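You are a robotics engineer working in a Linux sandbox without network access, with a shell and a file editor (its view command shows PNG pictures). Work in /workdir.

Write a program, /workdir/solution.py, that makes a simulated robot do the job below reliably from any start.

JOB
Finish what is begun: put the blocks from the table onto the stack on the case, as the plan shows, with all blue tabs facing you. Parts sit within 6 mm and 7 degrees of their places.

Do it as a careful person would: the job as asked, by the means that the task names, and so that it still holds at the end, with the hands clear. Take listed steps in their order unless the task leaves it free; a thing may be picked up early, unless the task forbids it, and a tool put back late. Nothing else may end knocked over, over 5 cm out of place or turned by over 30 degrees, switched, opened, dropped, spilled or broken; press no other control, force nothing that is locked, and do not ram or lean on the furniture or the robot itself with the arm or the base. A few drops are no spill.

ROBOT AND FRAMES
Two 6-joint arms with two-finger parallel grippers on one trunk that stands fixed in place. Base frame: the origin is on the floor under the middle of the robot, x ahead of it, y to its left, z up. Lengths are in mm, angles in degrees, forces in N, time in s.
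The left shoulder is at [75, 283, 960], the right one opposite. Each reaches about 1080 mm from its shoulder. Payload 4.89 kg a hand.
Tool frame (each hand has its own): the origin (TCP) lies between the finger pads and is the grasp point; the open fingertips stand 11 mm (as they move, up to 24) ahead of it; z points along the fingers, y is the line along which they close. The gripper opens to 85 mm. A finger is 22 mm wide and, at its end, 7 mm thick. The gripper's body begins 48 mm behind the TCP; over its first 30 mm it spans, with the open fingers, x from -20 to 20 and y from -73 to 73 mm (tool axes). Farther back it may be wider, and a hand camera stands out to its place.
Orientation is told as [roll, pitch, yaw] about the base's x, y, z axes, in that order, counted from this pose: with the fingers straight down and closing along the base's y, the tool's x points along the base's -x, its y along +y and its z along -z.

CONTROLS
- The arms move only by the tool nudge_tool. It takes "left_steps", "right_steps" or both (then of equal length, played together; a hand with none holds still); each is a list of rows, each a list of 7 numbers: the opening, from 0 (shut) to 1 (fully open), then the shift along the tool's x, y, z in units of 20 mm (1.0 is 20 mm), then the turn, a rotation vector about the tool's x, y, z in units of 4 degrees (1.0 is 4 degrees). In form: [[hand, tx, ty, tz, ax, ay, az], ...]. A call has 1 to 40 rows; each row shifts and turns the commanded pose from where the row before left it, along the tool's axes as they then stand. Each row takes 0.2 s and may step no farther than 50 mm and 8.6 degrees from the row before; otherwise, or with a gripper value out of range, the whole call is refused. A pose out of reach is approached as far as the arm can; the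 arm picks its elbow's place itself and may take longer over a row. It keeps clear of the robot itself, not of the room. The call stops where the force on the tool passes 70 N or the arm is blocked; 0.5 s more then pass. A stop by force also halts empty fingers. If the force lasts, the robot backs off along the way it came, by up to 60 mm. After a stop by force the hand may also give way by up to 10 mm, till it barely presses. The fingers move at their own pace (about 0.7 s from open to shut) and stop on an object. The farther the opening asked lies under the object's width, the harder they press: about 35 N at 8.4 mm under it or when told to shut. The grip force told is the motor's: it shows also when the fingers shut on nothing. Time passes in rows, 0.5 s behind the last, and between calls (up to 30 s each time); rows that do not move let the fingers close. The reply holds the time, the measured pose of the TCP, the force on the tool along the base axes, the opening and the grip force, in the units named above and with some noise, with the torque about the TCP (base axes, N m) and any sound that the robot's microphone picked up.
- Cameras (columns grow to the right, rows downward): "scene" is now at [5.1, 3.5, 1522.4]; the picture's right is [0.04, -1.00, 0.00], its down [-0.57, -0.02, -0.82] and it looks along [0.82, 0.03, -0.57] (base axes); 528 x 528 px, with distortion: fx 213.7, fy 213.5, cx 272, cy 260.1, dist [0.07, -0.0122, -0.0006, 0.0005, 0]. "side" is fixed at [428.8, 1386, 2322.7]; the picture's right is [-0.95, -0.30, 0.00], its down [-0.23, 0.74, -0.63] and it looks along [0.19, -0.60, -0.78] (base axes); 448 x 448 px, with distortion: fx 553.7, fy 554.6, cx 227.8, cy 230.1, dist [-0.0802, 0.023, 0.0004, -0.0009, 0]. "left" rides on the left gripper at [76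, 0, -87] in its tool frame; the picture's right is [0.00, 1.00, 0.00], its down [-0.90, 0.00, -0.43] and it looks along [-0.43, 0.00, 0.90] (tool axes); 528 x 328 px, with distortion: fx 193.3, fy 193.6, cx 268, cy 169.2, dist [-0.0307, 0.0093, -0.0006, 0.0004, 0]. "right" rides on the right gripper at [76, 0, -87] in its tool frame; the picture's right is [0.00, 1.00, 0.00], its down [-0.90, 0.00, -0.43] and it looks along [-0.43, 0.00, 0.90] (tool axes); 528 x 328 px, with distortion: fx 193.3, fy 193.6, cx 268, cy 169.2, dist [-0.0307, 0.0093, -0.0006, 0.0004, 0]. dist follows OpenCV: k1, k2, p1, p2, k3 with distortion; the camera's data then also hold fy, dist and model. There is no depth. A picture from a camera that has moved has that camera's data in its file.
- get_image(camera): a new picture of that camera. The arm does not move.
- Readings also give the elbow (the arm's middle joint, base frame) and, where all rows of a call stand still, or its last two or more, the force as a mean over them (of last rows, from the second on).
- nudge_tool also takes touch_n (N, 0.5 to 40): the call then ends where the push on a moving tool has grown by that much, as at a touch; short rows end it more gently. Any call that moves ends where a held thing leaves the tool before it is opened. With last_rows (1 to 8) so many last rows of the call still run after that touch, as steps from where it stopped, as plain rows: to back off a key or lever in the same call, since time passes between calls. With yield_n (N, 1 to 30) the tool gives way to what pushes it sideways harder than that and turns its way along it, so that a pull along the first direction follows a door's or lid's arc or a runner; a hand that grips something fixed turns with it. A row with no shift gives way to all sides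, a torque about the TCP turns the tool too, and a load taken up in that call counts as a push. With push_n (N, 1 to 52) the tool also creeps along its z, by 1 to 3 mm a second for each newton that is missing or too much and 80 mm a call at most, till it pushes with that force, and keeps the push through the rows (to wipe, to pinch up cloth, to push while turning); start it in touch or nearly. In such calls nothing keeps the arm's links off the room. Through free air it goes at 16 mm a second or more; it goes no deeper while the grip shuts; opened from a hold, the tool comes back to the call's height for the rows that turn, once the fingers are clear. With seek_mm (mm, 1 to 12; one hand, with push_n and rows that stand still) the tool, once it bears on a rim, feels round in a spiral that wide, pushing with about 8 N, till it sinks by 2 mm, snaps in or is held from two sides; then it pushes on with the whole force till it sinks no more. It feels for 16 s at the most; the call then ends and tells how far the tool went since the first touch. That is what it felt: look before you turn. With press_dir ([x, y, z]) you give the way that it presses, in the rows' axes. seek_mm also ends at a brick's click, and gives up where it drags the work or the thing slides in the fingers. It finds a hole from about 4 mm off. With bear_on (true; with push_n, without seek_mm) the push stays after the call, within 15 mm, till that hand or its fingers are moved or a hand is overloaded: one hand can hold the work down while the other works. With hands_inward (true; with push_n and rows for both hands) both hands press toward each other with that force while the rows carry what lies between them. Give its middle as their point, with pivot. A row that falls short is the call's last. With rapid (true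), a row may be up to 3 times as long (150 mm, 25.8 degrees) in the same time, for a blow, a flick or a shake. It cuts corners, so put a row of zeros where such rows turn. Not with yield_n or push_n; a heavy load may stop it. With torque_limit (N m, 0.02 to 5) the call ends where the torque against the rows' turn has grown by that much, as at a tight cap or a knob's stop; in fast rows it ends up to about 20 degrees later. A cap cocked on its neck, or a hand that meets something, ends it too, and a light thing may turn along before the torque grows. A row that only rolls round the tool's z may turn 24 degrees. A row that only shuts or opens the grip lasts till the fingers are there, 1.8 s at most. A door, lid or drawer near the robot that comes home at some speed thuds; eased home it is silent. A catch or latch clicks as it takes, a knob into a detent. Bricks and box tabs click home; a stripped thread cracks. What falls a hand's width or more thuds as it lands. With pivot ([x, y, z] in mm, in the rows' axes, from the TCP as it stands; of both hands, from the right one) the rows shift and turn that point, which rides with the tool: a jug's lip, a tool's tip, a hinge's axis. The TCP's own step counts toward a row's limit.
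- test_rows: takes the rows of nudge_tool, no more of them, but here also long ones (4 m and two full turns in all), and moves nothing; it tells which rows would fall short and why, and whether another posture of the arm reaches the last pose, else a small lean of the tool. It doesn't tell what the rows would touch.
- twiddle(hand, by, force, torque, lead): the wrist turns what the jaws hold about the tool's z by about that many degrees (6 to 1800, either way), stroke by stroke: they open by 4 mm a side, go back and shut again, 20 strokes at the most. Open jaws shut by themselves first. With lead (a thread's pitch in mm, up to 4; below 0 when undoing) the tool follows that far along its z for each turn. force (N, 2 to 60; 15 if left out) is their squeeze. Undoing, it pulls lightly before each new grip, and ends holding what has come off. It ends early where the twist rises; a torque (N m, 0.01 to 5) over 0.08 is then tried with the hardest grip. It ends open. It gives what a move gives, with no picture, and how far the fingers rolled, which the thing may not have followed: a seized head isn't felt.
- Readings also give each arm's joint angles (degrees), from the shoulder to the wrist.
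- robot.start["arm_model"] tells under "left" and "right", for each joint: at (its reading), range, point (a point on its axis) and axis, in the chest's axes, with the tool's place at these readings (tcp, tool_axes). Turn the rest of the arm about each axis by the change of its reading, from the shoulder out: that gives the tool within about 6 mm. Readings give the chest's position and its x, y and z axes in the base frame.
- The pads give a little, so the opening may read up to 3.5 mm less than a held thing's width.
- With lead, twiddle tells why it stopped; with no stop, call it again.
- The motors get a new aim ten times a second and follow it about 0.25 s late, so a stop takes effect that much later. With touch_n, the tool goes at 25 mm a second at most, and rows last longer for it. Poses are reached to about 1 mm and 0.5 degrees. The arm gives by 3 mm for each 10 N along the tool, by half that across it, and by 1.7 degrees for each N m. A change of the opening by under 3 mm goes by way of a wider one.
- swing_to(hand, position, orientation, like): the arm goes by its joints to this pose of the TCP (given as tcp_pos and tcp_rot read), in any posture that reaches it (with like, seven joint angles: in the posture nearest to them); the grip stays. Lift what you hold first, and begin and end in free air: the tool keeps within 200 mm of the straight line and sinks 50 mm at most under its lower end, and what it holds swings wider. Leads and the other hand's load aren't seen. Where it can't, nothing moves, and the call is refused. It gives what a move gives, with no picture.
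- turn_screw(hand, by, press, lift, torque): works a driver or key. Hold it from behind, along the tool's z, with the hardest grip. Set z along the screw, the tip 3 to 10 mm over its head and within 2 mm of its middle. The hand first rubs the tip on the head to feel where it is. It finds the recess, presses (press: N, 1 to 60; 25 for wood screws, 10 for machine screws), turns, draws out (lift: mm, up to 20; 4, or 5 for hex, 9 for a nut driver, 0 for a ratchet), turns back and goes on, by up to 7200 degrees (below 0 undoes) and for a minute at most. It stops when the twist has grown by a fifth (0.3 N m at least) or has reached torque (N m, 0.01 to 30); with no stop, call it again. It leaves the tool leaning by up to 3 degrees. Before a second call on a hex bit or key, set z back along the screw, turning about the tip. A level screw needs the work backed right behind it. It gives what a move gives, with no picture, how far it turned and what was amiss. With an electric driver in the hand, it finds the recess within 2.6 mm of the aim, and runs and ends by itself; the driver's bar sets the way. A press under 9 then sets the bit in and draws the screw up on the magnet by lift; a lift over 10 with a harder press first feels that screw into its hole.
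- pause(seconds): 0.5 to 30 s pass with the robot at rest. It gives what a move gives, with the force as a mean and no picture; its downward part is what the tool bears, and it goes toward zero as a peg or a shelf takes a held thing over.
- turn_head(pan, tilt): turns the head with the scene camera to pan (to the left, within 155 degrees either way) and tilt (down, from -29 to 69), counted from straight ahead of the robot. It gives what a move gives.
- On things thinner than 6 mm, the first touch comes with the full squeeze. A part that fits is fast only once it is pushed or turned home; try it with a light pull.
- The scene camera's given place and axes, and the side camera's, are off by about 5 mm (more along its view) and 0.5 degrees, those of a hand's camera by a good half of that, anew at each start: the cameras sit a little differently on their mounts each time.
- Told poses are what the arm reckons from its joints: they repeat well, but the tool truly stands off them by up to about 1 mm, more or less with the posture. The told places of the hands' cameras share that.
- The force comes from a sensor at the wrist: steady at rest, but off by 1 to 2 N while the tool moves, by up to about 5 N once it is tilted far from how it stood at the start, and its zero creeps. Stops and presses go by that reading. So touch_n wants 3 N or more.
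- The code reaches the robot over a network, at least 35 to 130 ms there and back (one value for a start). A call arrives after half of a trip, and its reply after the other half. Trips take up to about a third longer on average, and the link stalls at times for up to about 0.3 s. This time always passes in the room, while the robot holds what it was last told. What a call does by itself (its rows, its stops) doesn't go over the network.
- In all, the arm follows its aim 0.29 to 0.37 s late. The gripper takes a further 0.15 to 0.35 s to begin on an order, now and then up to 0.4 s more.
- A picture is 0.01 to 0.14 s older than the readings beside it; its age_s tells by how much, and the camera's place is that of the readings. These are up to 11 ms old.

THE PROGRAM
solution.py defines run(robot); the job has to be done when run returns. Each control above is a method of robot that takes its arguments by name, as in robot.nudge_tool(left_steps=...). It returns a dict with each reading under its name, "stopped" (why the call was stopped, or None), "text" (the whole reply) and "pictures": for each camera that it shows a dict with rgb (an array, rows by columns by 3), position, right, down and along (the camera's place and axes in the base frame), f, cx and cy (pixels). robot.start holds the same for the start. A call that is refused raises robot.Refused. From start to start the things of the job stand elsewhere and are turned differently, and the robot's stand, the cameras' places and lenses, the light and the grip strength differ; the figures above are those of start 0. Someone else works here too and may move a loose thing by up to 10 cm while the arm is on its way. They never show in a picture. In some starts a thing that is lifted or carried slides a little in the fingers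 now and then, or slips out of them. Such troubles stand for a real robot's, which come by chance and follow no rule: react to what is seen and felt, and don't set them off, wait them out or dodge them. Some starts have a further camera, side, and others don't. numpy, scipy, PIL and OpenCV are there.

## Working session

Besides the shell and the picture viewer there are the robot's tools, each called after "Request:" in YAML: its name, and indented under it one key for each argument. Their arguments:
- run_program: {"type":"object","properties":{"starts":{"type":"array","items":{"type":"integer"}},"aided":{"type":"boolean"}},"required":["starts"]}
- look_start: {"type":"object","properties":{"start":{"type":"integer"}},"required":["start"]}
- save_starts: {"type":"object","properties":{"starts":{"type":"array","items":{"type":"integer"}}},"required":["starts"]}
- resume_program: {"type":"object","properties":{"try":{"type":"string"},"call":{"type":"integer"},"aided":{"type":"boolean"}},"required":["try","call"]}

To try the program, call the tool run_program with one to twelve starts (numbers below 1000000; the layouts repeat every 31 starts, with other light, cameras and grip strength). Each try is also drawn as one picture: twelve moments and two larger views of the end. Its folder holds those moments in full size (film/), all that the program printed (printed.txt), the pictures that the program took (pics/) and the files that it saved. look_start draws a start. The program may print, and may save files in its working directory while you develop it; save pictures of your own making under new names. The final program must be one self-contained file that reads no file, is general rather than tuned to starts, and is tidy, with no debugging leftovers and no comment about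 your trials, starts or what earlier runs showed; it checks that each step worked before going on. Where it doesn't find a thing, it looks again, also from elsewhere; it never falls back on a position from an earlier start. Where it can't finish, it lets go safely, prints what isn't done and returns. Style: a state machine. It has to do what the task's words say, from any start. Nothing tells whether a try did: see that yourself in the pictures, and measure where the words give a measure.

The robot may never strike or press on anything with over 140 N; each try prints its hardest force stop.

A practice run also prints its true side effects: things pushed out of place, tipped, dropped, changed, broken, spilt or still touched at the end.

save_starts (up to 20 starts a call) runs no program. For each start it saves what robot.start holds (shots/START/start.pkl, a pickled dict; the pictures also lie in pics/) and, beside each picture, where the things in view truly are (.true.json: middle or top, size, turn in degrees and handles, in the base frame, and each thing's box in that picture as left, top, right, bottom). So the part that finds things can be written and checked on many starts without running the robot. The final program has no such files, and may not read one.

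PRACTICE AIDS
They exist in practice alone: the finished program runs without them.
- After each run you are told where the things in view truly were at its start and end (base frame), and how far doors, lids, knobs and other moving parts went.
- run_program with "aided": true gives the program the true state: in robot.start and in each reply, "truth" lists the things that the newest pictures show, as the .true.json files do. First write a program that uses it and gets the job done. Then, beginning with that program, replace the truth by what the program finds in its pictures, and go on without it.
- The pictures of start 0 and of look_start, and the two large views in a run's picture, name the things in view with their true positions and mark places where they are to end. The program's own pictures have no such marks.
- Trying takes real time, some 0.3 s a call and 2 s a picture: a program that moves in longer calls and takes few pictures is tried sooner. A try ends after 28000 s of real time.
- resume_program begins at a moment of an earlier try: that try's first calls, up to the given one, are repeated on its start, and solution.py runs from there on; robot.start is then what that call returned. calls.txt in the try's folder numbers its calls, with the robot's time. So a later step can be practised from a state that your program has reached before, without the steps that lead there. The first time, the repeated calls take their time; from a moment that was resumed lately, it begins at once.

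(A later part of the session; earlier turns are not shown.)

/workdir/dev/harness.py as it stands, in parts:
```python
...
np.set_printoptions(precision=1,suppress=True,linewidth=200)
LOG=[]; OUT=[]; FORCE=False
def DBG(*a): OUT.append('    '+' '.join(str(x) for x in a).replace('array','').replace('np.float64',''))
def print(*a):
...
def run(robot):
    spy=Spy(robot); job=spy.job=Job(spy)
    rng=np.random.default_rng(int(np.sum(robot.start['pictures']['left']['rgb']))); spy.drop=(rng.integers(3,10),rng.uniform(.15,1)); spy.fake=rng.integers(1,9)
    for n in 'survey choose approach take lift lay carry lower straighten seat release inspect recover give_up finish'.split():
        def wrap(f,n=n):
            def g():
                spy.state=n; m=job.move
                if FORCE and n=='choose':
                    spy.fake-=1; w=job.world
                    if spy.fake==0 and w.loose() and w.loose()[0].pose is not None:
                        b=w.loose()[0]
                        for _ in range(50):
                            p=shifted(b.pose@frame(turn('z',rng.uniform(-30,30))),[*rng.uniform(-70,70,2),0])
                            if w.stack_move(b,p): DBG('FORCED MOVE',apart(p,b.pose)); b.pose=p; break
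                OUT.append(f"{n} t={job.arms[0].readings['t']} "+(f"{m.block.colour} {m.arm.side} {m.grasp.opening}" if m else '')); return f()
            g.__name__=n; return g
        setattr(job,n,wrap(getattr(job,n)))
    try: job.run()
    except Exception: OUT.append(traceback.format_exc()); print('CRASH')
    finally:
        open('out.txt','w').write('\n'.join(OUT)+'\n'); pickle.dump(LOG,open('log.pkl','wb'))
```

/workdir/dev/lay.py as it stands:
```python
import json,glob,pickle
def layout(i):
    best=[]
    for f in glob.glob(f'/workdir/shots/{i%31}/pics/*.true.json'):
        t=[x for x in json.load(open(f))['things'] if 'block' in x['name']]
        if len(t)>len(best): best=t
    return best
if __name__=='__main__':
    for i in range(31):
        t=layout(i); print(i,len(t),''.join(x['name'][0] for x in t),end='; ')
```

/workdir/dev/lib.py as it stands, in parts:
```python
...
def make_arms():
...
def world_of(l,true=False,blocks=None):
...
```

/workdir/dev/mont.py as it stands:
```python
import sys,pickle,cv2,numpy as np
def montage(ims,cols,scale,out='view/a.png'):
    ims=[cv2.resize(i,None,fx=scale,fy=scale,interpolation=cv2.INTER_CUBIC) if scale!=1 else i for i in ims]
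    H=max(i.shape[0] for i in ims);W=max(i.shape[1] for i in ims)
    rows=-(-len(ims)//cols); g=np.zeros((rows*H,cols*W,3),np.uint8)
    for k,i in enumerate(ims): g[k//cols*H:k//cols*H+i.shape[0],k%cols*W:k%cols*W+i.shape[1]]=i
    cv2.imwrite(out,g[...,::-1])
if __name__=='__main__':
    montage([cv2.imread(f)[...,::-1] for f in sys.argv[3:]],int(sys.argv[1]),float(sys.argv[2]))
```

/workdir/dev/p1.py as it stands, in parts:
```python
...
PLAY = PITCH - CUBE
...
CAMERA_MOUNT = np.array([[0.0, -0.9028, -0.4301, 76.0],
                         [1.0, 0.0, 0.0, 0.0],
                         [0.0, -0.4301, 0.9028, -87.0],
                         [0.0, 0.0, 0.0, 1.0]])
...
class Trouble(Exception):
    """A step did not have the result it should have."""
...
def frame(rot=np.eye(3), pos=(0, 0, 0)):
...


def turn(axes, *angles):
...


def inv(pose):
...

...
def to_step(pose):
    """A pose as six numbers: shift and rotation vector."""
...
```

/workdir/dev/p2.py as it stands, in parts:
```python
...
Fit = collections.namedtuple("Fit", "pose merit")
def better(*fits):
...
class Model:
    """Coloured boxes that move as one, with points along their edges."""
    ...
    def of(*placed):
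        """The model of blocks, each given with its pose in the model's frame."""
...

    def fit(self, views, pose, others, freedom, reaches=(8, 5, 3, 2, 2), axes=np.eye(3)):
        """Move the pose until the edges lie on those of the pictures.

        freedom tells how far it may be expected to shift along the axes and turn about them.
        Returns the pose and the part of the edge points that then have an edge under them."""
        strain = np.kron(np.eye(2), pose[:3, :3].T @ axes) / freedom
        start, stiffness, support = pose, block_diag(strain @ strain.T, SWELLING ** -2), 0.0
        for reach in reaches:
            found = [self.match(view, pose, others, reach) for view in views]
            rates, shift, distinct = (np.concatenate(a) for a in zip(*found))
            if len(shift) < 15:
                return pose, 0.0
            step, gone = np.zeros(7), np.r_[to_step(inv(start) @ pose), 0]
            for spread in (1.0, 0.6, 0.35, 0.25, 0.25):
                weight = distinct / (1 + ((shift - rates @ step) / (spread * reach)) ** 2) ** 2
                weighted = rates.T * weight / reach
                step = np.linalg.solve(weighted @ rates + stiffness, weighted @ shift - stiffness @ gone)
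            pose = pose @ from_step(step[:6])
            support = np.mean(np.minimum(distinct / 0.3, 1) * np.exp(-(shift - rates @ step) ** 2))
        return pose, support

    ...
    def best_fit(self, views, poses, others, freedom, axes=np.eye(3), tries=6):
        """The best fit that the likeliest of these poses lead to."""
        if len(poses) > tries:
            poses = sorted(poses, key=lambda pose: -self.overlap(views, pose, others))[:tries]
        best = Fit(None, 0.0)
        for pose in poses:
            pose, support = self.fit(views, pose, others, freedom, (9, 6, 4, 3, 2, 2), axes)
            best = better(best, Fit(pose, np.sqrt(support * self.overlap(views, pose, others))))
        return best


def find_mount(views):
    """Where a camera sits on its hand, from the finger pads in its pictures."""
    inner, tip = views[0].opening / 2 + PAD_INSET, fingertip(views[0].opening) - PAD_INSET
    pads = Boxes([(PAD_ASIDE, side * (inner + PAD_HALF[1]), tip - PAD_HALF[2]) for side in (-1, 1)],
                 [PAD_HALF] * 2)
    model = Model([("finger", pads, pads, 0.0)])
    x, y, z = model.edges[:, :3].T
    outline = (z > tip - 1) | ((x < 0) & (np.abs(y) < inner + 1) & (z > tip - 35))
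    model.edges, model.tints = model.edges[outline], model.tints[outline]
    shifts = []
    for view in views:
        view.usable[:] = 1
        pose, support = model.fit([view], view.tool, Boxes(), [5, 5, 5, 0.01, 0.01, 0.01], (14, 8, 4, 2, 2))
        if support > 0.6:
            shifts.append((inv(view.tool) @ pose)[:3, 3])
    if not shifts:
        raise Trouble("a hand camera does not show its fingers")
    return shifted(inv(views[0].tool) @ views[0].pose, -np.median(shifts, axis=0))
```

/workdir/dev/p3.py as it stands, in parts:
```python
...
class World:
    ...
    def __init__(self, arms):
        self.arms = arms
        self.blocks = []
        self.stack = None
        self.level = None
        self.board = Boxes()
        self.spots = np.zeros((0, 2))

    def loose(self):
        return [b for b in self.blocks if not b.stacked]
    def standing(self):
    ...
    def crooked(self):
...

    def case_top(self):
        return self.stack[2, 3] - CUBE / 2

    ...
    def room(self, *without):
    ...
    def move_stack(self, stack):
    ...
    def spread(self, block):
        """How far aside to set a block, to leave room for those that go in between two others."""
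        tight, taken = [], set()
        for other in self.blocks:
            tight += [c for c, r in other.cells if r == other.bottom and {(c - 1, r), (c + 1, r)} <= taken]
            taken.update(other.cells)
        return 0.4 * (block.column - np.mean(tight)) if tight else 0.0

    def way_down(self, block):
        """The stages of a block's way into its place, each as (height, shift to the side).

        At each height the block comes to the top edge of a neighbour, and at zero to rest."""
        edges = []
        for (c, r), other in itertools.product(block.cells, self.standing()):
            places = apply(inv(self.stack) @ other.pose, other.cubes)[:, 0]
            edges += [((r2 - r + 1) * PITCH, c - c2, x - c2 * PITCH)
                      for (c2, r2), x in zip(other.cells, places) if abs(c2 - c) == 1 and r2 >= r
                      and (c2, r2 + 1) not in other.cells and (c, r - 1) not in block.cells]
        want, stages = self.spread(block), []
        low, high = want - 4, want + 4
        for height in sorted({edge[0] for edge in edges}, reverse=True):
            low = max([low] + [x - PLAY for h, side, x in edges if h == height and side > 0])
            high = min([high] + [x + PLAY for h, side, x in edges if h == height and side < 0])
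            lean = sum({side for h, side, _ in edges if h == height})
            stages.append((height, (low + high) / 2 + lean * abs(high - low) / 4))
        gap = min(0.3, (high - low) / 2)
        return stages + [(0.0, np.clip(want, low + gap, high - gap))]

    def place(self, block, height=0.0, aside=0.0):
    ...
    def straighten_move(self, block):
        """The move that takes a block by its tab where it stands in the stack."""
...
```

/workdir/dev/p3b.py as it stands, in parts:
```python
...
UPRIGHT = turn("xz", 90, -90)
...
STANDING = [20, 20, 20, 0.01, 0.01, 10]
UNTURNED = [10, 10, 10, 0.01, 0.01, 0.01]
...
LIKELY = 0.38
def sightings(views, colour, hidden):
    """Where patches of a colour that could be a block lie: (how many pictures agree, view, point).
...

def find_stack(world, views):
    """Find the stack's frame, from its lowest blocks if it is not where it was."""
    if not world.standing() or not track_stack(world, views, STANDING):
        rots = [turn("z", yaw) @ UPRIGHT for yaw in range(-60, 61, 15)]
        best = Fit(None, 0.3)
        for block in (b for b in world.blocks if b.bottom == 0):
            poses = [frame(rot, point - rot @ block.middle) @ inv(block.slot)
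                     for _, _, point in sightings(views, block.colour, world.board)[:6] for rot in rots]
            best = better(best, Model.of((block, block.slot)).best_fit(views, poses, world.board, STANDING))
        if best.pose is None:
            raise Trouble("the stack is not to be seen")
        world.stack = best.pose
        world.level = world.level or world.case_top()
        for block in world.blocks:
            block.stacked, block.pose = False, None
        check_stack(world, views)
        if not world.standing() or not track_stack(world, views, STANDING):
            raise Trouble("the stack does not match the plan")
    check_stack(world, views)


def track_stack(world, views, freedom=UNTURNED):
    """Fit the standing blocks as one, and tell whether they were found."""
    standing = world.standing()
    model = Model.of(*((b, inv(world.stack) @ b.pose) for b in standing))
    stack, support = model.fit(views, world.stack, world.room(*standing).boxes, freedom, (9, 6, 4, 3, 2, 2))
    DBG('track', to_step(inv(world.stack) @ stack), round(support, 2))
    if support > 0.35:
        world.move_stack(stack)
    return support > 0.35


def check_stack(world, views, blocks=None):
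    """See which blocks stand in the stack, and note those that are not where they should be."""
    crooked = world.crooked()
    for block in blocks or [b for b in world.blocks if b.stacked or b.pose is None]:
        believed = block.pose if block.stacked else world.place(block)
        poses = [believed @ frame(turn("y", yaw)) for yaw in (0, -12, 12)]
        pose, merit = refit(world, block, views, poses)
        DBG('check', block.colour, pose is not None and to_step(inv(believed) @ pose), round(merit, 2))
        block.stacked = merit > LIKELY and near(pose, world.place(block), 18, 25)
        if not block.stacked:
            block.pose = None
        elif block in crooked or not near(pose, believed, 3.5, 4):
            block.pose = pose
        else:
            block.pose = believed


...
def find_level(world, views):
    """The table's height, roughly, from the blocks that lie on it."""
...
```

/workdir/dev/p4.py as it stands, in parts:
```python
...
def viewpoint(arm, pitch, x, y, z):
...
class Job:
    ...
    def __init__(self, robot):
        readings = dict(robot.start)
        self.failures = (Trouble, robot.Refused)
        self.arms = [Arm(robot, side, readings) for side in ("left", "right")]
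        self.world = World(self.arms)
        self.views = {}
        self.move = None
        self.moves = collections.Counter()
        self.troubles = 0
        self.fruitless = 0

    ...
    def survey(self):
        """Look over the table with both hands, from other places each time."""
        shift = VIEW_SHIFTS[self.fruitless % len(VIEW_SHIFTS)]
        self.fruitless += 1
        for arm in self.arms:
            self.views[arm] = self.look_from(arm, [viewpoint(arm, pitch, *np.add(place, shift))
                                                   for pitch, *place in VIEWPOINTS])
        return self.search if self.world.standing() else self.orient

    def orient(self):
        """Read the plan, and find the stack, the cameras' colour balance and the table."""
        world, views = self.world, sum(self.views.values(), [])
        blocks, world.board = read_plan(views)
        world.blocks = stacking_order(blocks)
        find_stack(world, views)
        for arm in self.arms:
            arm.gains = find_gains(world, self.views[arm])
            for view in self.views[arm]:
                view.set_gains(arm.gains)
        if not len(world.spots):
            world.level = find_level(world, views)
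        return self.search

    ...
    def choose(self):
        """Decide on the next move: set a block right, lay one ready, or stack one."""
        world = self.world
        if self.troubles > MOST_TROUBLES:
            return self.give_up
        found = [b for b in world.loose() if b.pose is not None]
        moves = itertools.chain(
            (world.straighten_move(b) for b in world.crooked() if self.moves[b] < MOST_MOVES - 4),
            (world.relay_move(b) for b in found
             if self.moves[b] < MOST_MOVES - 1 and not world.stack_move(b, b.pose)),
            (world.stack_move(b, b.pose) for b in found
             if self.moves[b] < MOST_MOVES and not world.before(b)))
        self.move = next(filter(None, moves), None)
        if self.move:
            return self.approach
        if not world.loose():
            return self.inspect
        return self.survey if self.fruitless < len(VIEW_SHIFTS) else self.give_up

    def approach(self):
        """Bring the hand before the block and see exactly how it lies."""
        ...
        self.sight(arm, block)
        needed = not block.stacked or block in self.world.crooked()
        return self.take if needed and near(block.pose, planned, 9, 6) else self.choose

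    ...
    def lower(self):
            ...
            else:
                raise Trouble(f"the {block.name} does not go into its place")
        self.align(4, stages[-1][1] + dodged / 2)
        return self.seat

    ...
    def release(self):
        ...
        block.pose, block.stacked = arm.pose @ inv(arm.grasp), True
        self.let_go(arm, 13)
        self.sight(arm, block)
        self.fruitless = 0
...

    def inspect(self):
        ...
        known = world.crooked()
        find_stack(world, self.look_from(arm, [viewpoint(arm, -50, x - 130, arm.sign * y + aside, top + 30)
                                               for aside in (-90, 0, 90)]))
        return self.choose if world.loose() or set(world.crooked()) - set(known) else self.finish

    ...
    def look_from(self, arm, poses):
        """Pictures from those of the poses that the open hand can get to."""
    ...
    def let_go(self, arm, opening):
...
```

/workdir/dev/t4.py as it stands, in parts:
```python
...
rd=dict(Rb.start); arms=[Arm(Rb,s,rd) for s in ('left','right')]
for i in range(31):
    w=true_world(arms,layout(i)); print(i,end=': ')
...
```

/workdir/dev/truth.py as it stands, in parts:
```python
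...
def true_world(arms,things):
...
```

```bash
cd /workdir; for s in 1207 1208; do awk '/^lower.*red/{f=1} /^approach.*orange/&&f{exit} f' runs/012_start$s/out.txt | grep -v "^choose\|^take\|^carry\|^seat\|hold\|track" | awk '!/nudge/ || /touch|push|heard/' | sed 's/  */ /g; s/, /,/g; s/-0\. /0 /g' | cut -c1-130; done
```

```text
lower t=522.9 red right 18.0
 pic 48
 pic 49
 pic 50
 pic 51
 pic 52
 pic 53
 pic 54
!! lower: the red block of column 6,row 5 does not go into its place
recover t=578.3 red right 18.0
lay t=581.5 red right 18.0
 pic 55
 pic 56
 sight red [ 0.4 -0.7 0.2 0 0. 0.3] 0.81
approach t=602.5 red right 18.0
 pic 57
 sight red [ 0. -0.2 -0.1 0 0. 0 ] 0.82
lift t=612.8 red right 18.0
 pic 58
lower t=624.3 red right 18.0
 pic 59
 pic 60
release t=657.9 red right 18.0
 pic 61
 check red [-0.4 0.1 2.4 0 -1.7 -0.1] 0.73
lower t=444.2 red right 18.0
 pic 41
 pic 42
 pic 43
 pic 44
 pic 45
 pic 46
 pic 47
!! lower: the red block of column 6,row 5 does not go into its place
recover t=499.7 red right 18.0
lay t=502.6 red right 18.0
 pic 48
 pic 49
 sight red [ 0.7 -0.2 -0.1 0. 0. 0.4] 0.77
approach t=523.4 red right 18.0
 pic 50
 sight red [ 0.2 -0.1 -0.2 0. 0. 0 ] 0.78
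lift t=533.7 red right 18.0
 pic 51
lower t=545.2 red right 18.0
 pic 52
 pic 53
release t=581.5 red right 18.0
 pic 54
 check red [-0.6 0 1.9 0. -0.8 0. ] 0.74
```

```bash
cd /workdir; for s in 1207 1208; do awk '/^lower.*red/{f=1} /^lay/&&f{exit} f' runs/012_start$s/out.txt | grep  "nudge" | cut -c1-230; done; grep -h nudge runs/01[012]*/out.txt | grep -c '[a-z] .*[a-z]'; for f in runs/01[012]*/out.txt; do awk -v f=${f:5:13} '/^[a-z]/{s=$1" "$3} /nudge.*[a-z]/{print f,s}' $f | grep -v "lay\|carry" | uniq -c; done
```

```text
    nudge 531.0 [806.0, -111.0, 1039.8] [1.6, 0.6, 4.4] 4.4 stopped in row 6 (right hand): the force on the tool changed by as much as was asked; the commanded pose now lies on the row's line, as far along as the tool got 
    nudge 537.6 [806.9, -111.2, 1039.6] [1.0, 1.0, 4.6] 4.4 stopped in row 5 (right hand): the force on the tool changed by as much as was asked; the commanded pose now lies on the row's line, as far along as the tool got 
    nudge 546.1 [806.7, -109.4, 1039.4] [1.4, 0.9, 4.9] 4.4 stopped in row 5 (right hand): the force on the tool changed by as much as was asked; the commanded pose now lies on the row's line, as far along as the tool got 
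    nudge 554.5 [806.7, -112.3, 1039.8] [1.9, 0.9, 4.7] 4.4 stopped in row 4 (right hand): the force on the tool changed by as much as was asked; the commanded pose now lies on the row's line, as far along as the tool got 
    nudge 561.0 [807.5, -108.5, 1039.5] [1.3, 1.4, 5.7] 4.4 stopped in row 5 (right hand): the force on the tool changed by as much as was asked; the commanded pose now lies on the row's line, as far along as the tool got 
    nudge 569.6 [807.8, -112.8, 1039.7] [1.5, 0.9, 4.2] 4.4 stopped in row 4 (right hand): the force on the tool changed by as much as was asked; the commanded pose now lies on the row's line, as far along as the tool got 
    nudge 578.3 [807.5, -108.1, 1039.6] [1.3, 1.2, 4.1] 4.4 stopped in row 5 (right hand): the force on the tool changed by as much as was asked; the commanded pose now lies on the row's line, as far along as the tool got 
    nudge 452.4 [756.2, -159.8, 1039.8] [-3.3, 0.0, -0.4] 4.3 stopped in row 6 (right hand): the force on the tool changed by as much as was asked; the commanded pose now lies on the row's line, as far along as the tool got 
    nudge 460.5 [755.8, -160.7, 1039.8] [-3.5, 0.1, -0.8] 4.3 stopped in row 5 (right hand): the force on the tool changed by as much as was asked; the commanded pose now lies on the row's line, as far along as the tool got 
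    nudge 468.6 [756.7, -158.2, 1039.4] [-3.3, 0.3, -0.4] 4.3 stopped in row 5 (right hand): the force on the tool changed by as much as was asked; the commanded pose now lies on the row's line, as far along as the tool got 
    nudge 476.7 [756.3, -162.3, 1039.8] [-3.6, 0.4, -1.0] 4.3 stopped in row 5 (right hand): the force on the tool changed by as much as was asked; the commanded pose now lies on the row's line, as far along as the tool got 
    nudge 485.0 [756.1, -157.7, 1039.5] [-3.2, 0.1, -0.2] 4.3 stopped in row 5 (right hand): the force on the tool changed by as much as was asked; the commanded pose now lies on the row's line, as far along as the tool got 
    nudge 493.1 [757.3, -162.4, 1040.1] [-3.0, 0.4, -0.4] 4.3 stopped in row 4 (right hand): the force on the tool changed by as much as was asked; the commanded pose now lies on the row's line, as far along as the tool got 
    nudge 499.7 [756.6, -157.2, 1039.4] [-3.1, 0.6, -0.4] 4.3 stopped in row 6 (right hand): the force on the tool changed by as much as was asked; the commanded pose now lies on the row's line, as far along as the tool got 
57
      2 010_start100/ lower red
      1 011_start119/ lower red
      7 012_start1207 lower red
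      7 012_start1208 lower red
```

```bash
cd /workdir; cat > dev/t26.py <<'EOF'
exec(open('/workdir/dev/lib.py').read())
np.set_printoptions(precision=1)
for run in sys.argv[1:]:
    L=pickle.load(open(f'runs/{run}/log.pkl','rb')); ts=true_world(make_arms(),layout(int(run[9:])%31)).stack
    print(run,[to_step(inv(CAMERA_MOUNT)@[l for l in L if l['side']==s][-1]['mount']) for s in('left','right')])
    for i,l in enumerate(L[1:],1):
        if L[i-1]['tag'] in('lower','release') or i==10:
            w=world_of(l); print(i-1,L[i-1]['tag'],(L[i-1]['block'] or '')[:6],to_step(inv(ts)@w.stack)[[0,1,2,4]],np.array([to_step(inv(w.place(b))@b.pose)[2] for b in w.standing()]))
EOF
python dev/t26.py 012_start1202; head -30 runs/012_start1202/out.txt | grep "check\|track" | head -8
```

```text
012_start1202 [array([ 3.2,  1.9,  1.6, -0. ,  0. ,  0. ]), array([-0.5,  3.9, -2.1,  0. , -0. ,  0. ])]
9 survey  [-0.1 -1.  -2.2 -1.1] [0.  4.4 0. ]
16 lower blue b [-0.2 -0.4 -2.9 -1.1] [-0.   4.4  0. ]
17 lower blue b [-0.4  0.4 -1.9 -1.1] [ 0.   4.4  0.  -0.5]
18 release blue b [-1.2  0.5 -3.1 -1.1] [ 0.   4.4 -0.   0.7]
21 lower white  [-1.6  0.6 -2.9 -1.1] [ 0.   4.4 -0.   0.7]
22 lower white  [-1.5  0.6 -3.1 -1.1] [-0.   4.4 -0.   0.7]
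23 lower white  [-1.3  0.7 -2.5 -1.1] [ 0.   4.4 -0.   0.7 -0. ]
24 release white  [-1.3  1.1 -2.2 -1.1] [ 0.   4.4 -0.   0.7 -0.3]
27 lower yellow [-1.1 -1.4 -3.4 -1.1] [ 0.   4.4 -0.   0.7 -0.3]
28 lower yellow [-0.5 -0.5 -3.3 -1.1] [-0.   4.4 -0.   0.7 -0.3]
29 lower yellow [-0.3 -0.8 -4.1 -1.1] [-0.   4.4 -0.   0.7 -0.3  0.3]
30 release yellow [-0.4 -0.4 -4.1 -1.1] [-0.   4.4 -0.   0.7 -0.3  0.3]
33 lower pink b [-0.5 -0.3 -3.8 -1.1] [-0.   4.4 -0.   0.7 -0.3  0.3]
34 lower pink b [-0.4 -0.3 -3.5 -1.1] [-0.   4.4 -0.   0.7 -0.3  0.3]
35 lower pink b [-0.4 -0.8 -3.9 -1.1] [ 0.   4.4 -0.   0.7 -0.3  0.3 -0.7]
36 release pink b [-0.1 -0.9 -4.2 -1.1] [-0.   4.4 -0.   0.7 -0.3  0.3 -0.4]
39 lower teal b [-1.2 -1.5 -2.7 -1.1] [-0.   4.4 -0.   0.7 -0.3  0.3 -0.4]
40 lower teal b [-1.2 -0.7 -2.1 -1.1] [-0.   4.4 -0.   0.7 -0.3  0.3 -0.4 -0.5]
41 release teal b [-1.5 -0.5 -1.8 -1.1] [-0.   4.4 -0.   0.7 -0.3  0.3 -0.4 -0.8]
44 lower red bl [-1.3 -0.8 -1.7 -1.1] [-0.   4.4  0.   0.7 -0.3  0.3 -0.4 -0.8]
45 lower red bl [-1.  -0.7 -2.2 -1.1] [-0.   4.4 -0.   0.7 -0.3  0.3 -0.4 -0.8  0.3]
46 release red bl [-1.  -0.7 -2.4 -1.1] [ 0.   4.4 -0.   0.7 -0.3  0.3 -0.4 -0.8  0.5]
49 lower orange [-0.4 -2.9 -4.3 -1.1] [ 0.   4.4  0.   0.7 -0.3  0.3 -0.4 -0.8  0.5]
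50 lower orange [ 0.  -1.7 -3.3 -1.1] [ 0.   4.4  0.   0.7 -0.3  0.3 -0.4 -0.8  0.5 -0.2]
51 release orange [ 0.2 -1.8 -3.7 -1.1] [ 0.   4.4  0.   0.7 -0.3  0.3 -0.4 -0.8  0.5  0.1]
    check green [-0.4 -0.2  2.  -0.   1.8 -0. ] 0.62
    check purple [-0.  -0.2  4.4 -0.   0.9  0. ] 0.71
    check red [-0.1 -0.1 -0.3  0.   0.9 -0. ] 0.72
    check blue [ 3.3 -0.6  4.2 -0.   5.4 -0. ] 0.03
    check white [ 0.5  0.4  0.8 -0.   0.7  0. ] 0.14
    check yellow [ 0.7  0.3  7.9 -0.  21.8  0. ] 0.03
    check pink [-2.1 -1.1  4.6 -0.  11.6  0. ] 0.04
    check teal [ 2.5  1.2  0.1 -0.  -0.3  0. ] 0.05
```

```bash
cd /workdir/dev && python - <<'EOF'
s=open('p3b.py').read()
a=s.index('def find_stack'); b=s.index('def check_stack')
s=s[:a]+'''def find_stack(world, views):
    """Find the stack's frame from its lowest blocks, and tell whether they were found."""
    rots = [turn("z", yaw) @ UPRIGHT for yaw in range(-60, 61, 15)]
    best = Fit(None, 0.3)
    for block in (b for b in world.blocks if b.bottom == 0):
        poses = [frame(rot, point - rot @ block.middle) @ inv(block.slot)
                 for _, _, point in sightings(views, block.colour, world.board)[:6] for rot in rots]
        best = better(best, Model.of((block, block.slot)).best_fit(views, poses, world.board, STANDING))
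    if best.pose is None:
        return False
    standing = [b for b in world.blocks
                if b.model.best_fit(views, [best.pose @ b.slot], world.board, STANDING).merit > LIKELY]
    if len(standing) < 2:
        return False
    world.stack = best.pose
    world.level = world.level or world.case_top()
    for block in standing:
        block.stacked, block.pose = True, world.place(block)
    return track_stack(world, views, STANDING)


def track_stack(world, views, freedom=UNTURNED):
    """Fit the standing blocks as one, and tell whether they were found."""
    standing = world.standing()
    if not standing:
        return True
    model = Model.of(*((b, inv(world.stack) @ b.pose) for b in standing))
    stack, support = model.fit(views, world.stack, world.room(*standing).boxes, freedom)
    DBG('track', to_step(inv(world.stack) @ stack), round(support, 2))
    if support > 0.35:
        world.move_stack(stack)
    return support > 0.35


'''+s[b:]
open('p3b.py','w').write(s)

s=open('p2.py').read()
s=s.replace("freedom, reaches=(8, 5, 3, 2, 2), axes=np.eye(3)):","freedom, axes=np.eye(3), reaches=(9, 6, 4, 3, 2, 2)):")
s=s.replace("freedom, (9, 6, 4, 3, 2, 2), axes)","freedom, axes)")
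s=s.replace('''[5, 5, 5, 0.01, 0.01, 0.01], (14, 8, 4, 2, 2))''','''[5, 5, 5, 0.01, 0.01, 0.01],
                                  reaches=(14, 8, 4, 2, 2))''')
open('p2.py','w').write(s)

s=open('p4.py').read()
s=s.replace("return self.search if self.world.standing() else self.orient","return self.search if len(self.world.spots) else self.orient")
s=s.replace('''        find_stack(world, views)
        for arm in self.arms:''','''        if not find_stack(world, views):
            raise Trouble("the stack is not to be seen")
        for arm in self.arms:''')
s=s.replace('''        if not len(world.spots):
            world.level = find_level(world, views)
''','''        world.level = find_level(world, views)
''')
s=s.replace('''        find_stack(world, views)
        for block in world.loose():''','''        track_stack(world, views, STANDING)
        check_stack(world, views)
        if not world.standing():
            find_stack(world, views)
        for block in world.loose():''')
s=s.replace('''        find_stack(world, self.look_from(arm, [viewpoint(arm, -50, x - 130, arm.sign * y + aside, top + 30)
                                               for aside in (-90, 0, 90)]))
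''','''        views = self.look_from(arm, [viewpoint(arm, -50, x - 130, arm.sign * y + aside, top + 30)
                                     for aside in (-90, 0, 90)])
        track_stack(world, views)
        check_stack(world, views)
''')
s=s.replace('''            else:
                raise Trouble(f"the {block.name} does not go into its place")''','''            else:
                if block in self.refused:
                    self.world.crowding.update(self.world.beside(block))
                self.refused.add(block)
                raise Trouble(f"the {block.name} does not go into its place")''')
s=s.replace("        self.troubles = 0\n","        self.refused = set()\n        self.troubles = 0\n")
s=s.replace("(world.straighten_move(b) for b in world.crooked() if","(world.straighten_move(b) for b in world.amiss() if")
s=s.replace("needed = not block.stacked or block in self.world.crooked()","needed = not block.stacked or block in self.world.amiss()")
s=s.replace('''        self.let_go(arm, 13)
        self.sight''','''        self.world.crowding.discard(block)
        self.let_go(arm, 13)
        self.sight''')
open('p4.py','w').write(s)

s=open('p3.py').read()
s=s.replace("        self.spots = np.zeros((0, 2))\n","        self.spots = np.zeros((0, 2))\n        self.crowding = set()\n")
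s=s.replace('''    def case_top(self):''','''    def amiss(self):
        """The standing blocks that have to be set again: crooked, or too close for another."""
        return [b for b in self.standing() if b in self.crowding or b in self.crooked()]

    def beside(self, block):
        return [b for b in self.standing()
                if any((c + side, r) in b.cells for c, r in block.cells for side in (-1, 1))]

    def case_top(self):''')
a=s.index('        tight, taken = [], set()'); b=s.index('    def way_down')
s=s[:a]+'''        gaps, taken = [], set()
        for other in self.blocks:
            if block.tab in taken:
                gaps += [c for c, r in other.cells
                         if r == other.bottom and {(c - 1, r), (c + 1, r)} <= taken]
            taken.update(other.cells)
        away = block.column - np.mean(gaps) if gaps else 0.0
        return 1.2 * np.sign(away) + 0.15 * away

'''+s[b:]
s=s.replace('''        gap = min(0.3, (high - low) / 2)
        return stages + [(0.0, np.clip(want, low + gap, high - gap))]''','''        return stages + [(0.0, np.clip(want, low - PLAY / 2, high + PLAY / 2))]''')
open('p3.py','w').write(s)
EOF
sed -i 's/FORCE=False/FORCE=True/' harness.py; sed -i 's/spy.fake=rng.integers(1,9)/spy.fake=rng.integers(1,40)/' harness.py; ./build.sh; cd ..; sed -i 's/range(31)/range(int(sys.argv[1]))/' dev/t4.py; python dev/t4.py 1
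```

```text
1738 ../solution.py
0: red 24.0 0.3; 
blue -1.35 [[37.5, 1.9], [0.0, -0.9]]
white 1.39 [[75.0, 3.6], [37.5, -1.0], [0.0, 1.4]]
yellow -1.58 [[75.0, -4.2], [37.5, -4.2], [0.0, -1.6]]
pink -1.76 [[75.0, -4.5], [37.5, -4.5], [0.0, -1.8]]
teal 1.61 [[37.5, 4.4], [0.0, 1.6]]
red 0.0 [[37.5, 0.2], [0.0, 0.0]]
orange 0.0 [[37.5, -2.8], [0.0, 0.0]]
```

Request:
run_program:
  starts: [121,122,123,125,126,128,129,130,131,132]
  aided: true

```text
start 121: the program ran to its end; ended at 662 s after 442 calls; force stops 0; side effects: none; picture: runs/013_start121/film.png
truly, at the start (base frame, mm): square block middle [793.0, -113.0, 857.0], turned -90.0 degrees; l-shaped block middle [793.0, -19.0, 857.0], turned -90.0 degrees; l-shaped block middle [794.0, 93.0, 857.0], turned -90.0 degrees; zigzag block middle [668.0, 276.0, 765.0], turned -85.0 degrees; zigzag block middle [910.0, 285.0, 765.0], turned -77.0 degrees; t-shaped block middle [731.0, 403.0, 765.0], turned 18.0 degrees; l-shaped block middle [905.0, 467.0, 765.0], turned 177.0 degrees; t-shaped block middle [911.0, -299.0, 765.0], turned -77.0 degrees; l-shaped block middle [936.0, -441.0, 765.0], turned -110.0 degrees; straight block middle [767.0, -297.0, 765.0], turned 121.0 degrees; small aluminium case middle [793.0, 0.0, 780.0], turned -90.0 degrees
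truly, at the end (base frame, mm): square block middle [794.0, -114.0, 857.0], turned -90.0 degrees; l-shaped block middle [794.0, -19.0, 857.0], turned -90.0 degrees; l-shaped block middle [794.0, 93.0, 857.0], turned -90.0 degrees; zigzag block middle [793.0, 75.0, 913.0], turned -93.0 degrees; zigzag block middle [793.0, 0.0, 913.0], turned -90.0 degrees; t-shaped block middle [794.0, -77.0, 913.0], turned -90.0 degrees; l-shaped block middle [795.0, 113.0, 913.0], turned -91.0 degrees; t-shaped block middle [793.0, -115.0, 950.0], turned -91.0 degrees; l-shaped block middle [793.0, -58.0, 968.0], turned -91.0 degrees; straight block middle [793.0, 74.0, 987.0], turned -90.0 degrees
carry: the left arm did not arrive (dropped)
the yellow block of column 2, row 3 has slipped out of the fingers
The stack stands as the plan shows.

start 122: the program ran to its end; ended at 607 s after 285 calls; force stops 0; side effects: none; picture: runs/013_start122/film.png
truly, at the start (base frame, mm): square block middle [843.0, -163.0, 857.0], turned -90.0 degrees; l-shaped block middle [843.0, -69.0, 857.0], turned -90.0 degrees; l-shaped block middle [844.0, 43.0, 857.0], turned -90.0 degrees; zigzag block middle [781.0, 265.0, 765.0], turned -85.0 degrees; zigzag block middle [944.0, 218.0, 765.0], turned -108.0 degrees; t-shaped block middle [739.0, 411.0, 765.0], turned 125.0 degrees; l-shaped block middle [872.0, 494.0, 765.0], turned 177.0 degrees; t-shaped block middle [1034.0, -498.0, 765.0], turned -68.0 degrees; l-shaped block middle [791.0, -519.0, 765.0], turned -17.0 degrees; straight block middle [941.0, -308.0, 765.0], turned 151.0 degrees
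truly, at the end (base frame, mm): square block middle [843.0, -163.0, 857.0], turned -90.0 degrees; l-shaped block middle [843.0, -69.0, 857.0], turned -90.0 degrees; l-shaped block middle [843.0, 43.0, 857.0], turned -90.0 degrees; zigzag block middle [781.0, 265.0, 765.0], turned -85.0 degrees; zigzag block middle [842.0, -51.0, 913.0], turned -90.0 degrees; t-shaped block middle [1059.0, 153.0, 786.0], turned -115.0 degrees; l-shaped block middle [872.0, 494.0, 765.0], turned 177.0 degrees; t-shaped block middle [846.0, -642.0, 765.0], turned -60.0 degrees; l-shaped block middle [791.0, -519.0, 765.0], turned -17.0 degrees; straight block middle [941.0, -308.0, 765.0], turned 151.0 degrees
carry: the left arm did not arrive (dropped)
the white block of column 6, row 3 has slipped out of the fingers
Not done: the white block of column 6, row 3 is not on the stack; the yellow block of column 2, row 3 is not o

start 123: the program ran to its end; ended at 806 s after 472 calls; force stops 0; side effects: wall red l on the floor; picture: runs/013_start123/film.png
truly, at the start (base frame, mm): square block middle [793.0, -213.0, 857.0], turned -90.0 degrees; l-shaped block middle [793.0, -119.0, 857.0], turned -90.0 degrees; l-shaped block middle [793.0, -7.0, 857.0], turned -90.0 degrees; zigzag block middle [798.0, 165.0, 765.0], turned -81.0 degrees; zigzag block middle [930.0, 191.0, 765.0], turned 169.0 degrees; t-shaped block middle [711.0, 287.0, 765.0], turned -95.0 degrees; l-shaped block middle [922.0, 397.0, 765.0], turned 78.0 degrees; t-shaped block middle [705.0, -424.0, 765.0], turned 61.0 degrees; l-shaped block middle [853.0, -412.0, 765.0], turned 85.0 degrees; straight block middle [637.0, -246.0, 765.0], turned -93.0 degrees; small aluminium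 case middle [793.0, -100.0, 780.0], turned -90.0 degrees
truly, at the end (base frame, mm): square block middle [793.0, -214.0, 857.0], turned -89.0 degrees; l-shaped block middle [794.0, -119.0, 857.0], turned -90.0 degrees; l-shaped block middle [794.0, -7.0, 857.0], turned -90.0 degrees; zigzag block middle [793.0, -25.0, 913.0], turned -91.0 degrees; zigzag block middle [793.0, -99.0, 913.0], turned -90.0 degrees; t-shaped block middle [793.0, -177.0, 913.0], turned -89.0 degrees; l-shaped block middle [794.0, 14.0, 913.0], turned -91.0 degrees; t-shaped block middle [792.0, -215.0, 950.0], turned -90.0 degrees; l-shaped block middle [425.0, -372.0, 25.0], turned 124.0 degrees; straight block middle [637.0, -246.0, 765.0], turned -93.0 degrees
approach: the white block of column 6, row 3 is not where it was
carry: the right arm did not arrive (dropped)
the red block of column 6, row 5 has slipped out of the fingers
search: not found: the red block of column 6, row 5
search: not found: the red block of column 6, row 5
search: not found: the red block of column 6, row 5
search: not found: the red block of column 6, row 5
Not done: the red block of column 6, row 5 is not on the stack; the orange block of column 2, row 5 is not on

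start 125: the program ran to its end; ended at 699 s after 427 calls; force stops 0; side effects: none; picture: runs/013_start125/film.png
truly, at the start (base frame, mm): square block middle [793.0, -63.0, 857.0], turned -90.0 degrees; l-shaped block middle [794.0, 31.0, 857.0], turned -90.0 degrees; l-shaped block middle [794.0, 143.0, 857.0], turned -90.0 degrees; zigzag block middle [725.0, 307.0, 765.0], turned -83.0 degrees; zigzag block middle [932.0, 301.0, 765.0], turned -81.0 degrees; t-shaped block middle [746.0, 480.0, 765.0], turned 54.0 degrees; l-shaped block middle [933.0, 499.0, 765.0], turned -77.0 degrees; t-shaped block middle [813.0, -221.0, 765.0], turned 167.0 degrees; l-shaped block middle [991.0, -237.0, 765.0], turned -178.0 degrees; straight block middle [683.0, -350.0, 765.0], turned 50.0 degrees; small aluminium case middle [793.0, 50.0, 780.0], turned -90.0 degrees
truly, at the end (base frame, mm): square block middle [794.0, -63.0, 857.0], turned -90.0 degrees; l-shaped block middle [794.0, 32.0, 857.0], turned -89.0 degrees; l-shaped block middle [794.0, 144.0, 857.0], turned -90.0 degrees; zigzag block middle [795.0, 126.0, 913.0], turned -90.0 degrees; zigzag block middle [794.0, 51.0, 913.0], turned -90.0 degrees; t-shaped block middle [793.0, -26.0, 913.0], turned -90.0 degrees; l-shaped block middle [795.0, 164.0, 913.0], turned -90.0 degrees; t-shaped block middle [791.0, -63.0, 950.0], turned -90.0 degrees; l-shaped block middle [793.0, -7.0, 968.0], turned -91.0 degrees; straight block middle [795.0, 124.0, 987.0], turned -91.0 degrees
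carry: the left arm did not arrive (dropped)
the yellow block of column 2, row 3 has slipped out of the fingers
The stack stands as the plan shows.

start 126: the program ran to its end; ended at 659 s after 391 calls; force stops 0; side effects: wall yellow z on the floor; picture: runs/013_start126/film.png
truly, at the start (base frame, mm): square block middle [793.0, -313.0, 857.0], turned -90.0 degrees; l-shaped block middle [793.0, -219.0, 857.0], turned -90.0 degrees; l-shaped block middle [793.0, -107.0, 857.0], turned -90.0 degrees; zigzag block middle [885.0, 113.0, 765.0], turned 64.0 degrees; zigzag block middle [753.0, 318.0, 765.0], turned 27.0 degrees; t-shaped block middle [740.0, 163.0, 765.0], turned -168.0 degrees; l-shaped block middle [919.0, 280.0, 765.0], turned 117.0 degrees; t-shaped block middle [849.0, -549.0, 765.0], turned -120.0 degrees; l-shaped block middle [1037.0, -366.0, 765.0], turned 75.0 degrees; straight block middle [669.0, -538.0, 765.0], turned 87.0 degrees; small aluminium case middle [793.0, -200.0, 780.0], turned -90.0 degrees
truly, at the end (base frame, mm): square block middle [793.0, -314.0, 857.0], turned -90.0 degrees; l-shaped block middle [794.0, -219.0, 857.0], turned -90.0 degrees; l-shaped block middle [799.0, -106.0, 857.0], turned -93.0 degrees; zigzag block middle [533.0, 667.0, 25.0], turned -71.0 degrees; zigzag block middle [793.0, -203.0, 913.0], turned -90.0 degrees; t-shaped block middle [794.0, -277.0, 913.0], turned -90.0 degrees; l-shaped block middle [919.0, 280.0, 765.0], turned 117.0 degrees; t-shaped block middle [849.0, -549.0, 765.0], turned -120.0 degrees; l-shaped block middle [788.0, -672.0, 765.0], turned 60.0 degrees; straight block middle [669.0, -538.0, 765.0], turned 87.0 degrees
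take: the fingers missed the red block of column 6, row 5
approach: the white block of column 6, row 3 is not where it was
carry: the left arm did not arrive (dropped)
the yellow block of column 2, row 3 has slipped out of the fingers
search: not found: the yellow block of column 2, row 3
search: not found: the yellow block of column 2, row 3
search: not found: the yellow block of column 2, row 3
search: not found: the yellow block of column 2, row 3
Not done: the yellow block of column 2, row 3 is not on the stack; the pink block of column 1, row 3 is not on

start 128: the program ran to its end; ended at 1157 s after 697 calls; force stops 0; side effects: wall orange s on the floor; picture: runs/013_start128/film.png
truly, at the start (base frame, mm): square block middle [793.0, -213.0, 857.0], turned -90.0 degrees; l-shaped block middle [793.0, -119.0, 857.0], turned -90.0 degrees; l-shaped block middle [793.0, -7.0, 857.0], turned -90.0 degrees; zigzag block middle [702.0, 172.0, 765.0], turned -165.0 degrees; zigzag block middle [854.0, 190.0, 765.0], turned -48.0 degrees; t-shaped block middle [669.0, 336.0, 765.0], turned 172.0 degrees; l-shaped block middle [914.0, 410.0, 765.0], turned 165.0 degrees; t-shaped block middle [959.0, -372.0, 765.0], turned 178.0 degrees; l-shaped block middle [770.0, -465.0, 765.0], turned 52.0 degrees; straight block middle [642.0, -239.0, 765.0], turned 81.0 degrees
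truly, at the end (base frame, mm): square block middle [794.0, -214.0, 857.0], turned -90.0 degrees; l-shaped block middle [793.0, -118.0, 857.0], turned -90.0 degrees; l-shaped block middle [794.0, -7.0, 857.0], turned -90.0 degrees; zigzag block middle [795.0, -24.0, 913.0], turned -90.0 degrees; zigzag block middle [793.0, -99.0, 913.0], turned -90.0 degrees; t-shaped block middle [794.0, -177.0, 913.0], turned -90.0 degrees; l-shaped block middle [795.0, 15.0, 913.0], turned -90.0 degrees; t-shaped block middle [791.0, -215.0, 950.0], turned -91.0 degrees; l-shaped block middle [791.0, -155.0, 968.0], turned -92.0 degrees; straight block middle [268.0, -44.0, 18.0], turned -110.0 degrees
approach: the pink block of column 1, row 3 is not where it was
carry: the right arm did not arrive (dropped)
the orange block of column 2, row 5 has slipped out of the fingers
search: not found: the orange block of column 2, row 5
search: not found: the orange block of column 2, row 5
search: not found: the orange block of column 2, row 5
search: not found: the orange block of column 2, row 5
search: not found: the orange block of column 2, row 5
search: not found: the orange block of column 2, row 5
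search: not found: the orange block of column 2, row 5
Not done: the orange block of column 2, row 5 is not on the stack

start 129: the program ran to its end; ended at 738 s after 448 calls; force stops 0; side effects: none; picture: runs/013_start129/film.png
truly, at the start (base frame, mm): square block middle [793.0, -113.0, 857.0], turned -90.0 degrees; l-shaped block middle [793.0, -19.0, 857.0], turned -90.0 degrees; l-shaped block middle [794.0, 93.0, 857.0], turned -90.0 degrees; zigzag block middle [702.0, 316.0, 765.0], turned 86.0 degrees; zigzag block middle [899.0, 281.0, 765.0], turned -114.0 degrees; t-shaped block middle [747.0, 444.0, 765.0], turned -76.0 degrees; l-shaped block middle [884.0, 414.0, 765.0], turned -175.0 degrees; t-shaped block middle [800.0, -278.0, 765.0], turned 125.0 degrees; l-shaped block middle [940.0, -437.0, 765.0], turned -4.0 degrees; straight block middle [668.0, -309.0, 765.0], turned -79.0 degrees; small aluminium case middle [793.0, 0.0, 780.0], turned -90.0 degrees
truly, at the end (base frame, mm): square block middle [794.0, -113.0, 857.0], turned -90.0 degrees; l-shaped block middle [794.0, -19.0, 857.0], turned -90.0 degrees; l-shaped block middle [794.0, 93.0, 857.0], turned -90.0 degrees; zigzag block middle [794.0, 75.0, 913.0], turned -90.0 degrees; zigzag block middle [794.0, 1.0, 913.0], turned -90.0 degrees; t-shaped block middle [794.0, -76.0, 913.0], turned -90.0 degrees; l-shaped block middle [793.0, 114.0, 913.0], turned -90.0 degrees; t-shaped block middle [793.0, -114.0, 950.0], turned -90.0 degrees; l-shaped block middle [794.0, -56.0, 968.0], turned -90.0 degrees; straight block middle [793.0, 75.0, 987.0], turned -91.0 degrees
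carry: the right arm did not arrive (dropped)
the teal block of column 8, row 4 has slipped out of the fingers
The stack stands as the plan shows.

start 130: the program ran to its end; ended at 551 s after 301 calls; force stops 0; side effects: wall blue z on the floor; picture: runs/013_start130/film.png
truly, at the start (base frame, mm): square block middle [793.0, -63.0, 857.0], turned -90.0 degrees; l-shaped block middle [794.0, 31.0, 857.0], turned -90.0 degrees; l-shaped block middle [794.0, 143.0, 857.0], turned -90.0 degrees; zigzag block middle [690.0, 313.0, 765.0], turned -66.0 degrees; zigzag block middle [893.0, 315.0, 765.0], turned -110.0 degrees; t-shaped block middle [740.0, 455.0, 765.0], turned -11.0 degrees; l-shaped block middle [882.0, 463.0, 765.0], turned -124.0 degrees; t-shaped block middle [799.0, -263.0, 765.0], turned -140.0 degrees; l-shaped block middle [1035.0, -224.0, 765.0], turned 78.0 degrees; straight block middle [648.0, -360.0, 765.0], turned 83.0 degrees; small aluminium case middle [793.0, 50.0, 780.0], turned -90.0 degrees
truly, at the end (base frame, mm): square block middle [793.0, -63.0, 857.0], turned -90.0 degrees; l-shaped block middle [794.0, 31.0, 857.0], turned -90.0 degrees; l-shaped block middle [794.0, 143.0, 857.0], turned -90.0 degrees; zigzag block middle [690.0, 313.0, 765.0], turned -66.0 degrees; zigzag block middle [1106.0, 712.0, 25.0], turned -147.0 degrees; t-shaped block middle [740.0, 455.0, 765.0], turned -11.0 degrees; l-shaped block middle [882.0, 463.0, 765.0], turned -124.0 degrees; t-shaped block middle [799.0, -263.0, 765.0], turned -140.0 degrees; l-shaped block middle [884.0, -416.0, 765.0], turned 90.0 degrees; straight block middle [648.0, -360.0, 765.0], turned 83.0 degrees
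carry: the left arm did not arrive (dropped)
the blue block of column 5, row 3 has slipped out of the fingers
approach: the blue block of column 5, row 3 is not where it was
search: not found: the blue block of column 5, row 3
search: not found: the blue block of column 5, row 3
search: not found: the blue block of column 5, row 3
search: not found: the blue block of column 5, row 3
Not done: the blue block of column 5, row 3 is not on the stack; the white block of column 6, row 3 is not on

start 131: the program ran to its end; ended at 747 s after 391 calls; force stops 0; side effects: wall blue z on the floor; picture: runs/013_start131/film.png
truly, at the start (base frame, mm): square block middle [793.0, -213.0, 857.0], turned -90.0 degrees; l-shaped block middle [793.0, -119.0, 857.0], turned -90.0 degrees; l-shaped block middle [793.0, -7.0, 857.0], turned -90.0 degrees; zigzag block middle [702.0, 169.0, 765.0], turned -137.0 degrees; zigzag block middle [911.0, 181.0, 765.0], turned 170.0 degrees; t-shaped block middle [752.0, 295.0, 765.0], turned 98.0 degrees; l-shaped block middle [903.0, 340.0, 765.0], turned -68.0 degrees; t-shaped block middle [762.0, -373.0, 765.0], turned -36.0 degrees; l-shaped block middle [1032.0, -398.0, 765.0], turned -71.0 degrees; straight block middle [785.0, -534.0, 765.0], turned 174.0 degrees; small aluminium case middle [793.0, -100.0, 780.0], turned -90.0 degrees
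truly, at the end (base frame, mm): square block middle [797.0, -233.0, 857.0], turned -83.0 degrees; l-shaped block middle [792.0, -118.0, 857.0], turned -90.0 degrees; l-shaped block middle [793.0, -6.0, 857.0], turned -90.0 degrees; zigzag block middle [702.0, 169.0, 765.0], turned -137.0 degrees; zigzag block middle [290.0, 142.0, 25.0], turned 73.0 degrees; t-shaped block middle [752.0, 295.0, 765.0], turned 98.0 degrees; l-shaped block middle [903.0, 340.0, 765.0], turned -68.0 degrees; t-shaped block middle [692.0, -396.0, 765.0], turned -30.0 degrees; l-shaped block middle [880.0, -437.0, 765.0], turned -29.0 degrees; straight block middle [785.0, -534.0, 765.0], turned 174.0 degrees
carry: the left arm did not arrive (dropped)
the blue block of column 5, row 3 has slipped out of the fingers
search: not found: the blue block of column 5, row 3
search: not found: the blue block of column 5, row 3
search: not found: the blue block of column 5, row 3
search: not found: the blue block of column 5, row 3
search: not found: the blue block of column 5, row 3
search: not found: the blue block of column 5, row 3
search: not found: the blue block of column 5, row 3
search: not found: the blue block of column 5, row 3
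Not done: the red block of column 8, row 1 is not on the stack; the blue block of column 5, row 3 is not on th

start 132: the program ran to its end; ended at 398 s after 226 calls; force stops 0; side effects: none; picture: runs/013_start132/film.png
truly, at the start (base frame, mm): square block middle [843.0, -163.0, 857.0], turned -90.0 degrees; l-shaped block middle [843.0, -69.0, 857.0], turned -90.0 degrees; l-shaped block middle [843.0, 44.0, 857.0], turned -90.0 degrees; zigzag block middle [780.0, 214.0, 765.0], turned -107.0 degrees; zigzag block middle [927.0, 220.0, 765.0], turned -80.0 degrees; t-shaped block middle [817.0, 459.0, 765.0], turned 71.0 degrees; l-shaped block middle [936.0, 347.0, 765.0], turned -91.0 degrees; t-shaped block middle [872.0, -477.0, 765.0], turned 116.0 degrees; l-shaped block middle [1070.0, -263.0, 765.0], turned 10.0 degrees; straight block middle [716.0, -328.0, 765.0], turned -54.0 degrees
truly, at the end (base frame, mm): square block middle [844.0, -162.0, 857.0], turned -90.0 degrees; l-shaped block middle [844.0, -68.0, 857.0], turned -90.0 degrees; l-shaped block middle [843.0, 44.0, 857.0], turned -90.0 degrees; zigzag block middle [780.0, 214.0, 765.0], turned -107.0 degrees; zigzag block middle [843.0, -49.0, 913.0], turned -88.0 degrees; t-shaped block middle [792.0, 319.0, 761.0], turned -124.0 degrees; l-shaped block middle [937.0, 349.0, 765.0], turned -88.0 degrees; t-shaped block middle [872.0, -477.0, 765.0], turned 116.0 degrees; l-shaped block middle [887.0, -331.0, 765.0], turned 28.0 degrees; straight block middle [716.0, -328.0, 765.0], turned -54.0 degrees
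carry: the left arm did not arrive (dropped)
the white block of column 6, row 3 has slipped out of the fingers
lay: something lies where the white block of column 6, row 3 was to go
lay: something lies where the white block of column 6, row 3 was to go
lay: something lies where the white block of column 6, row 3 was to go
lay: there is no place to lay down the white block of column 6, row 3
lay: there is no place to lay down the white block of column 6, row 3
lay: there is no place to lay down the white block of column 6, row 3
lay: there is no place to lay down the white block of column 6, row 3
lay: there is no place to lay down the white block of column 6, row 3
lay: there is no place to lay down the white block of column 6, row 3
lay: there is no place to lay down the white block of column 6, row 3
lay: there is no place to lay down the white block of column 6, row 3
lay: there is no place to lay down the white block of column 6, row 3
lay: there is no place to lay down the white block of column 6, row 3
lay: there is no place to lay down the white block of column 6, row 3
lay: there is no place to lay down the white block of column 6, row 3
lay: there is no place to lay down the white block of column 6, row 3
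Not done: the white block of column 6, row 3 is not on the stack; the yellow block of column 2, row 3 is not o
```

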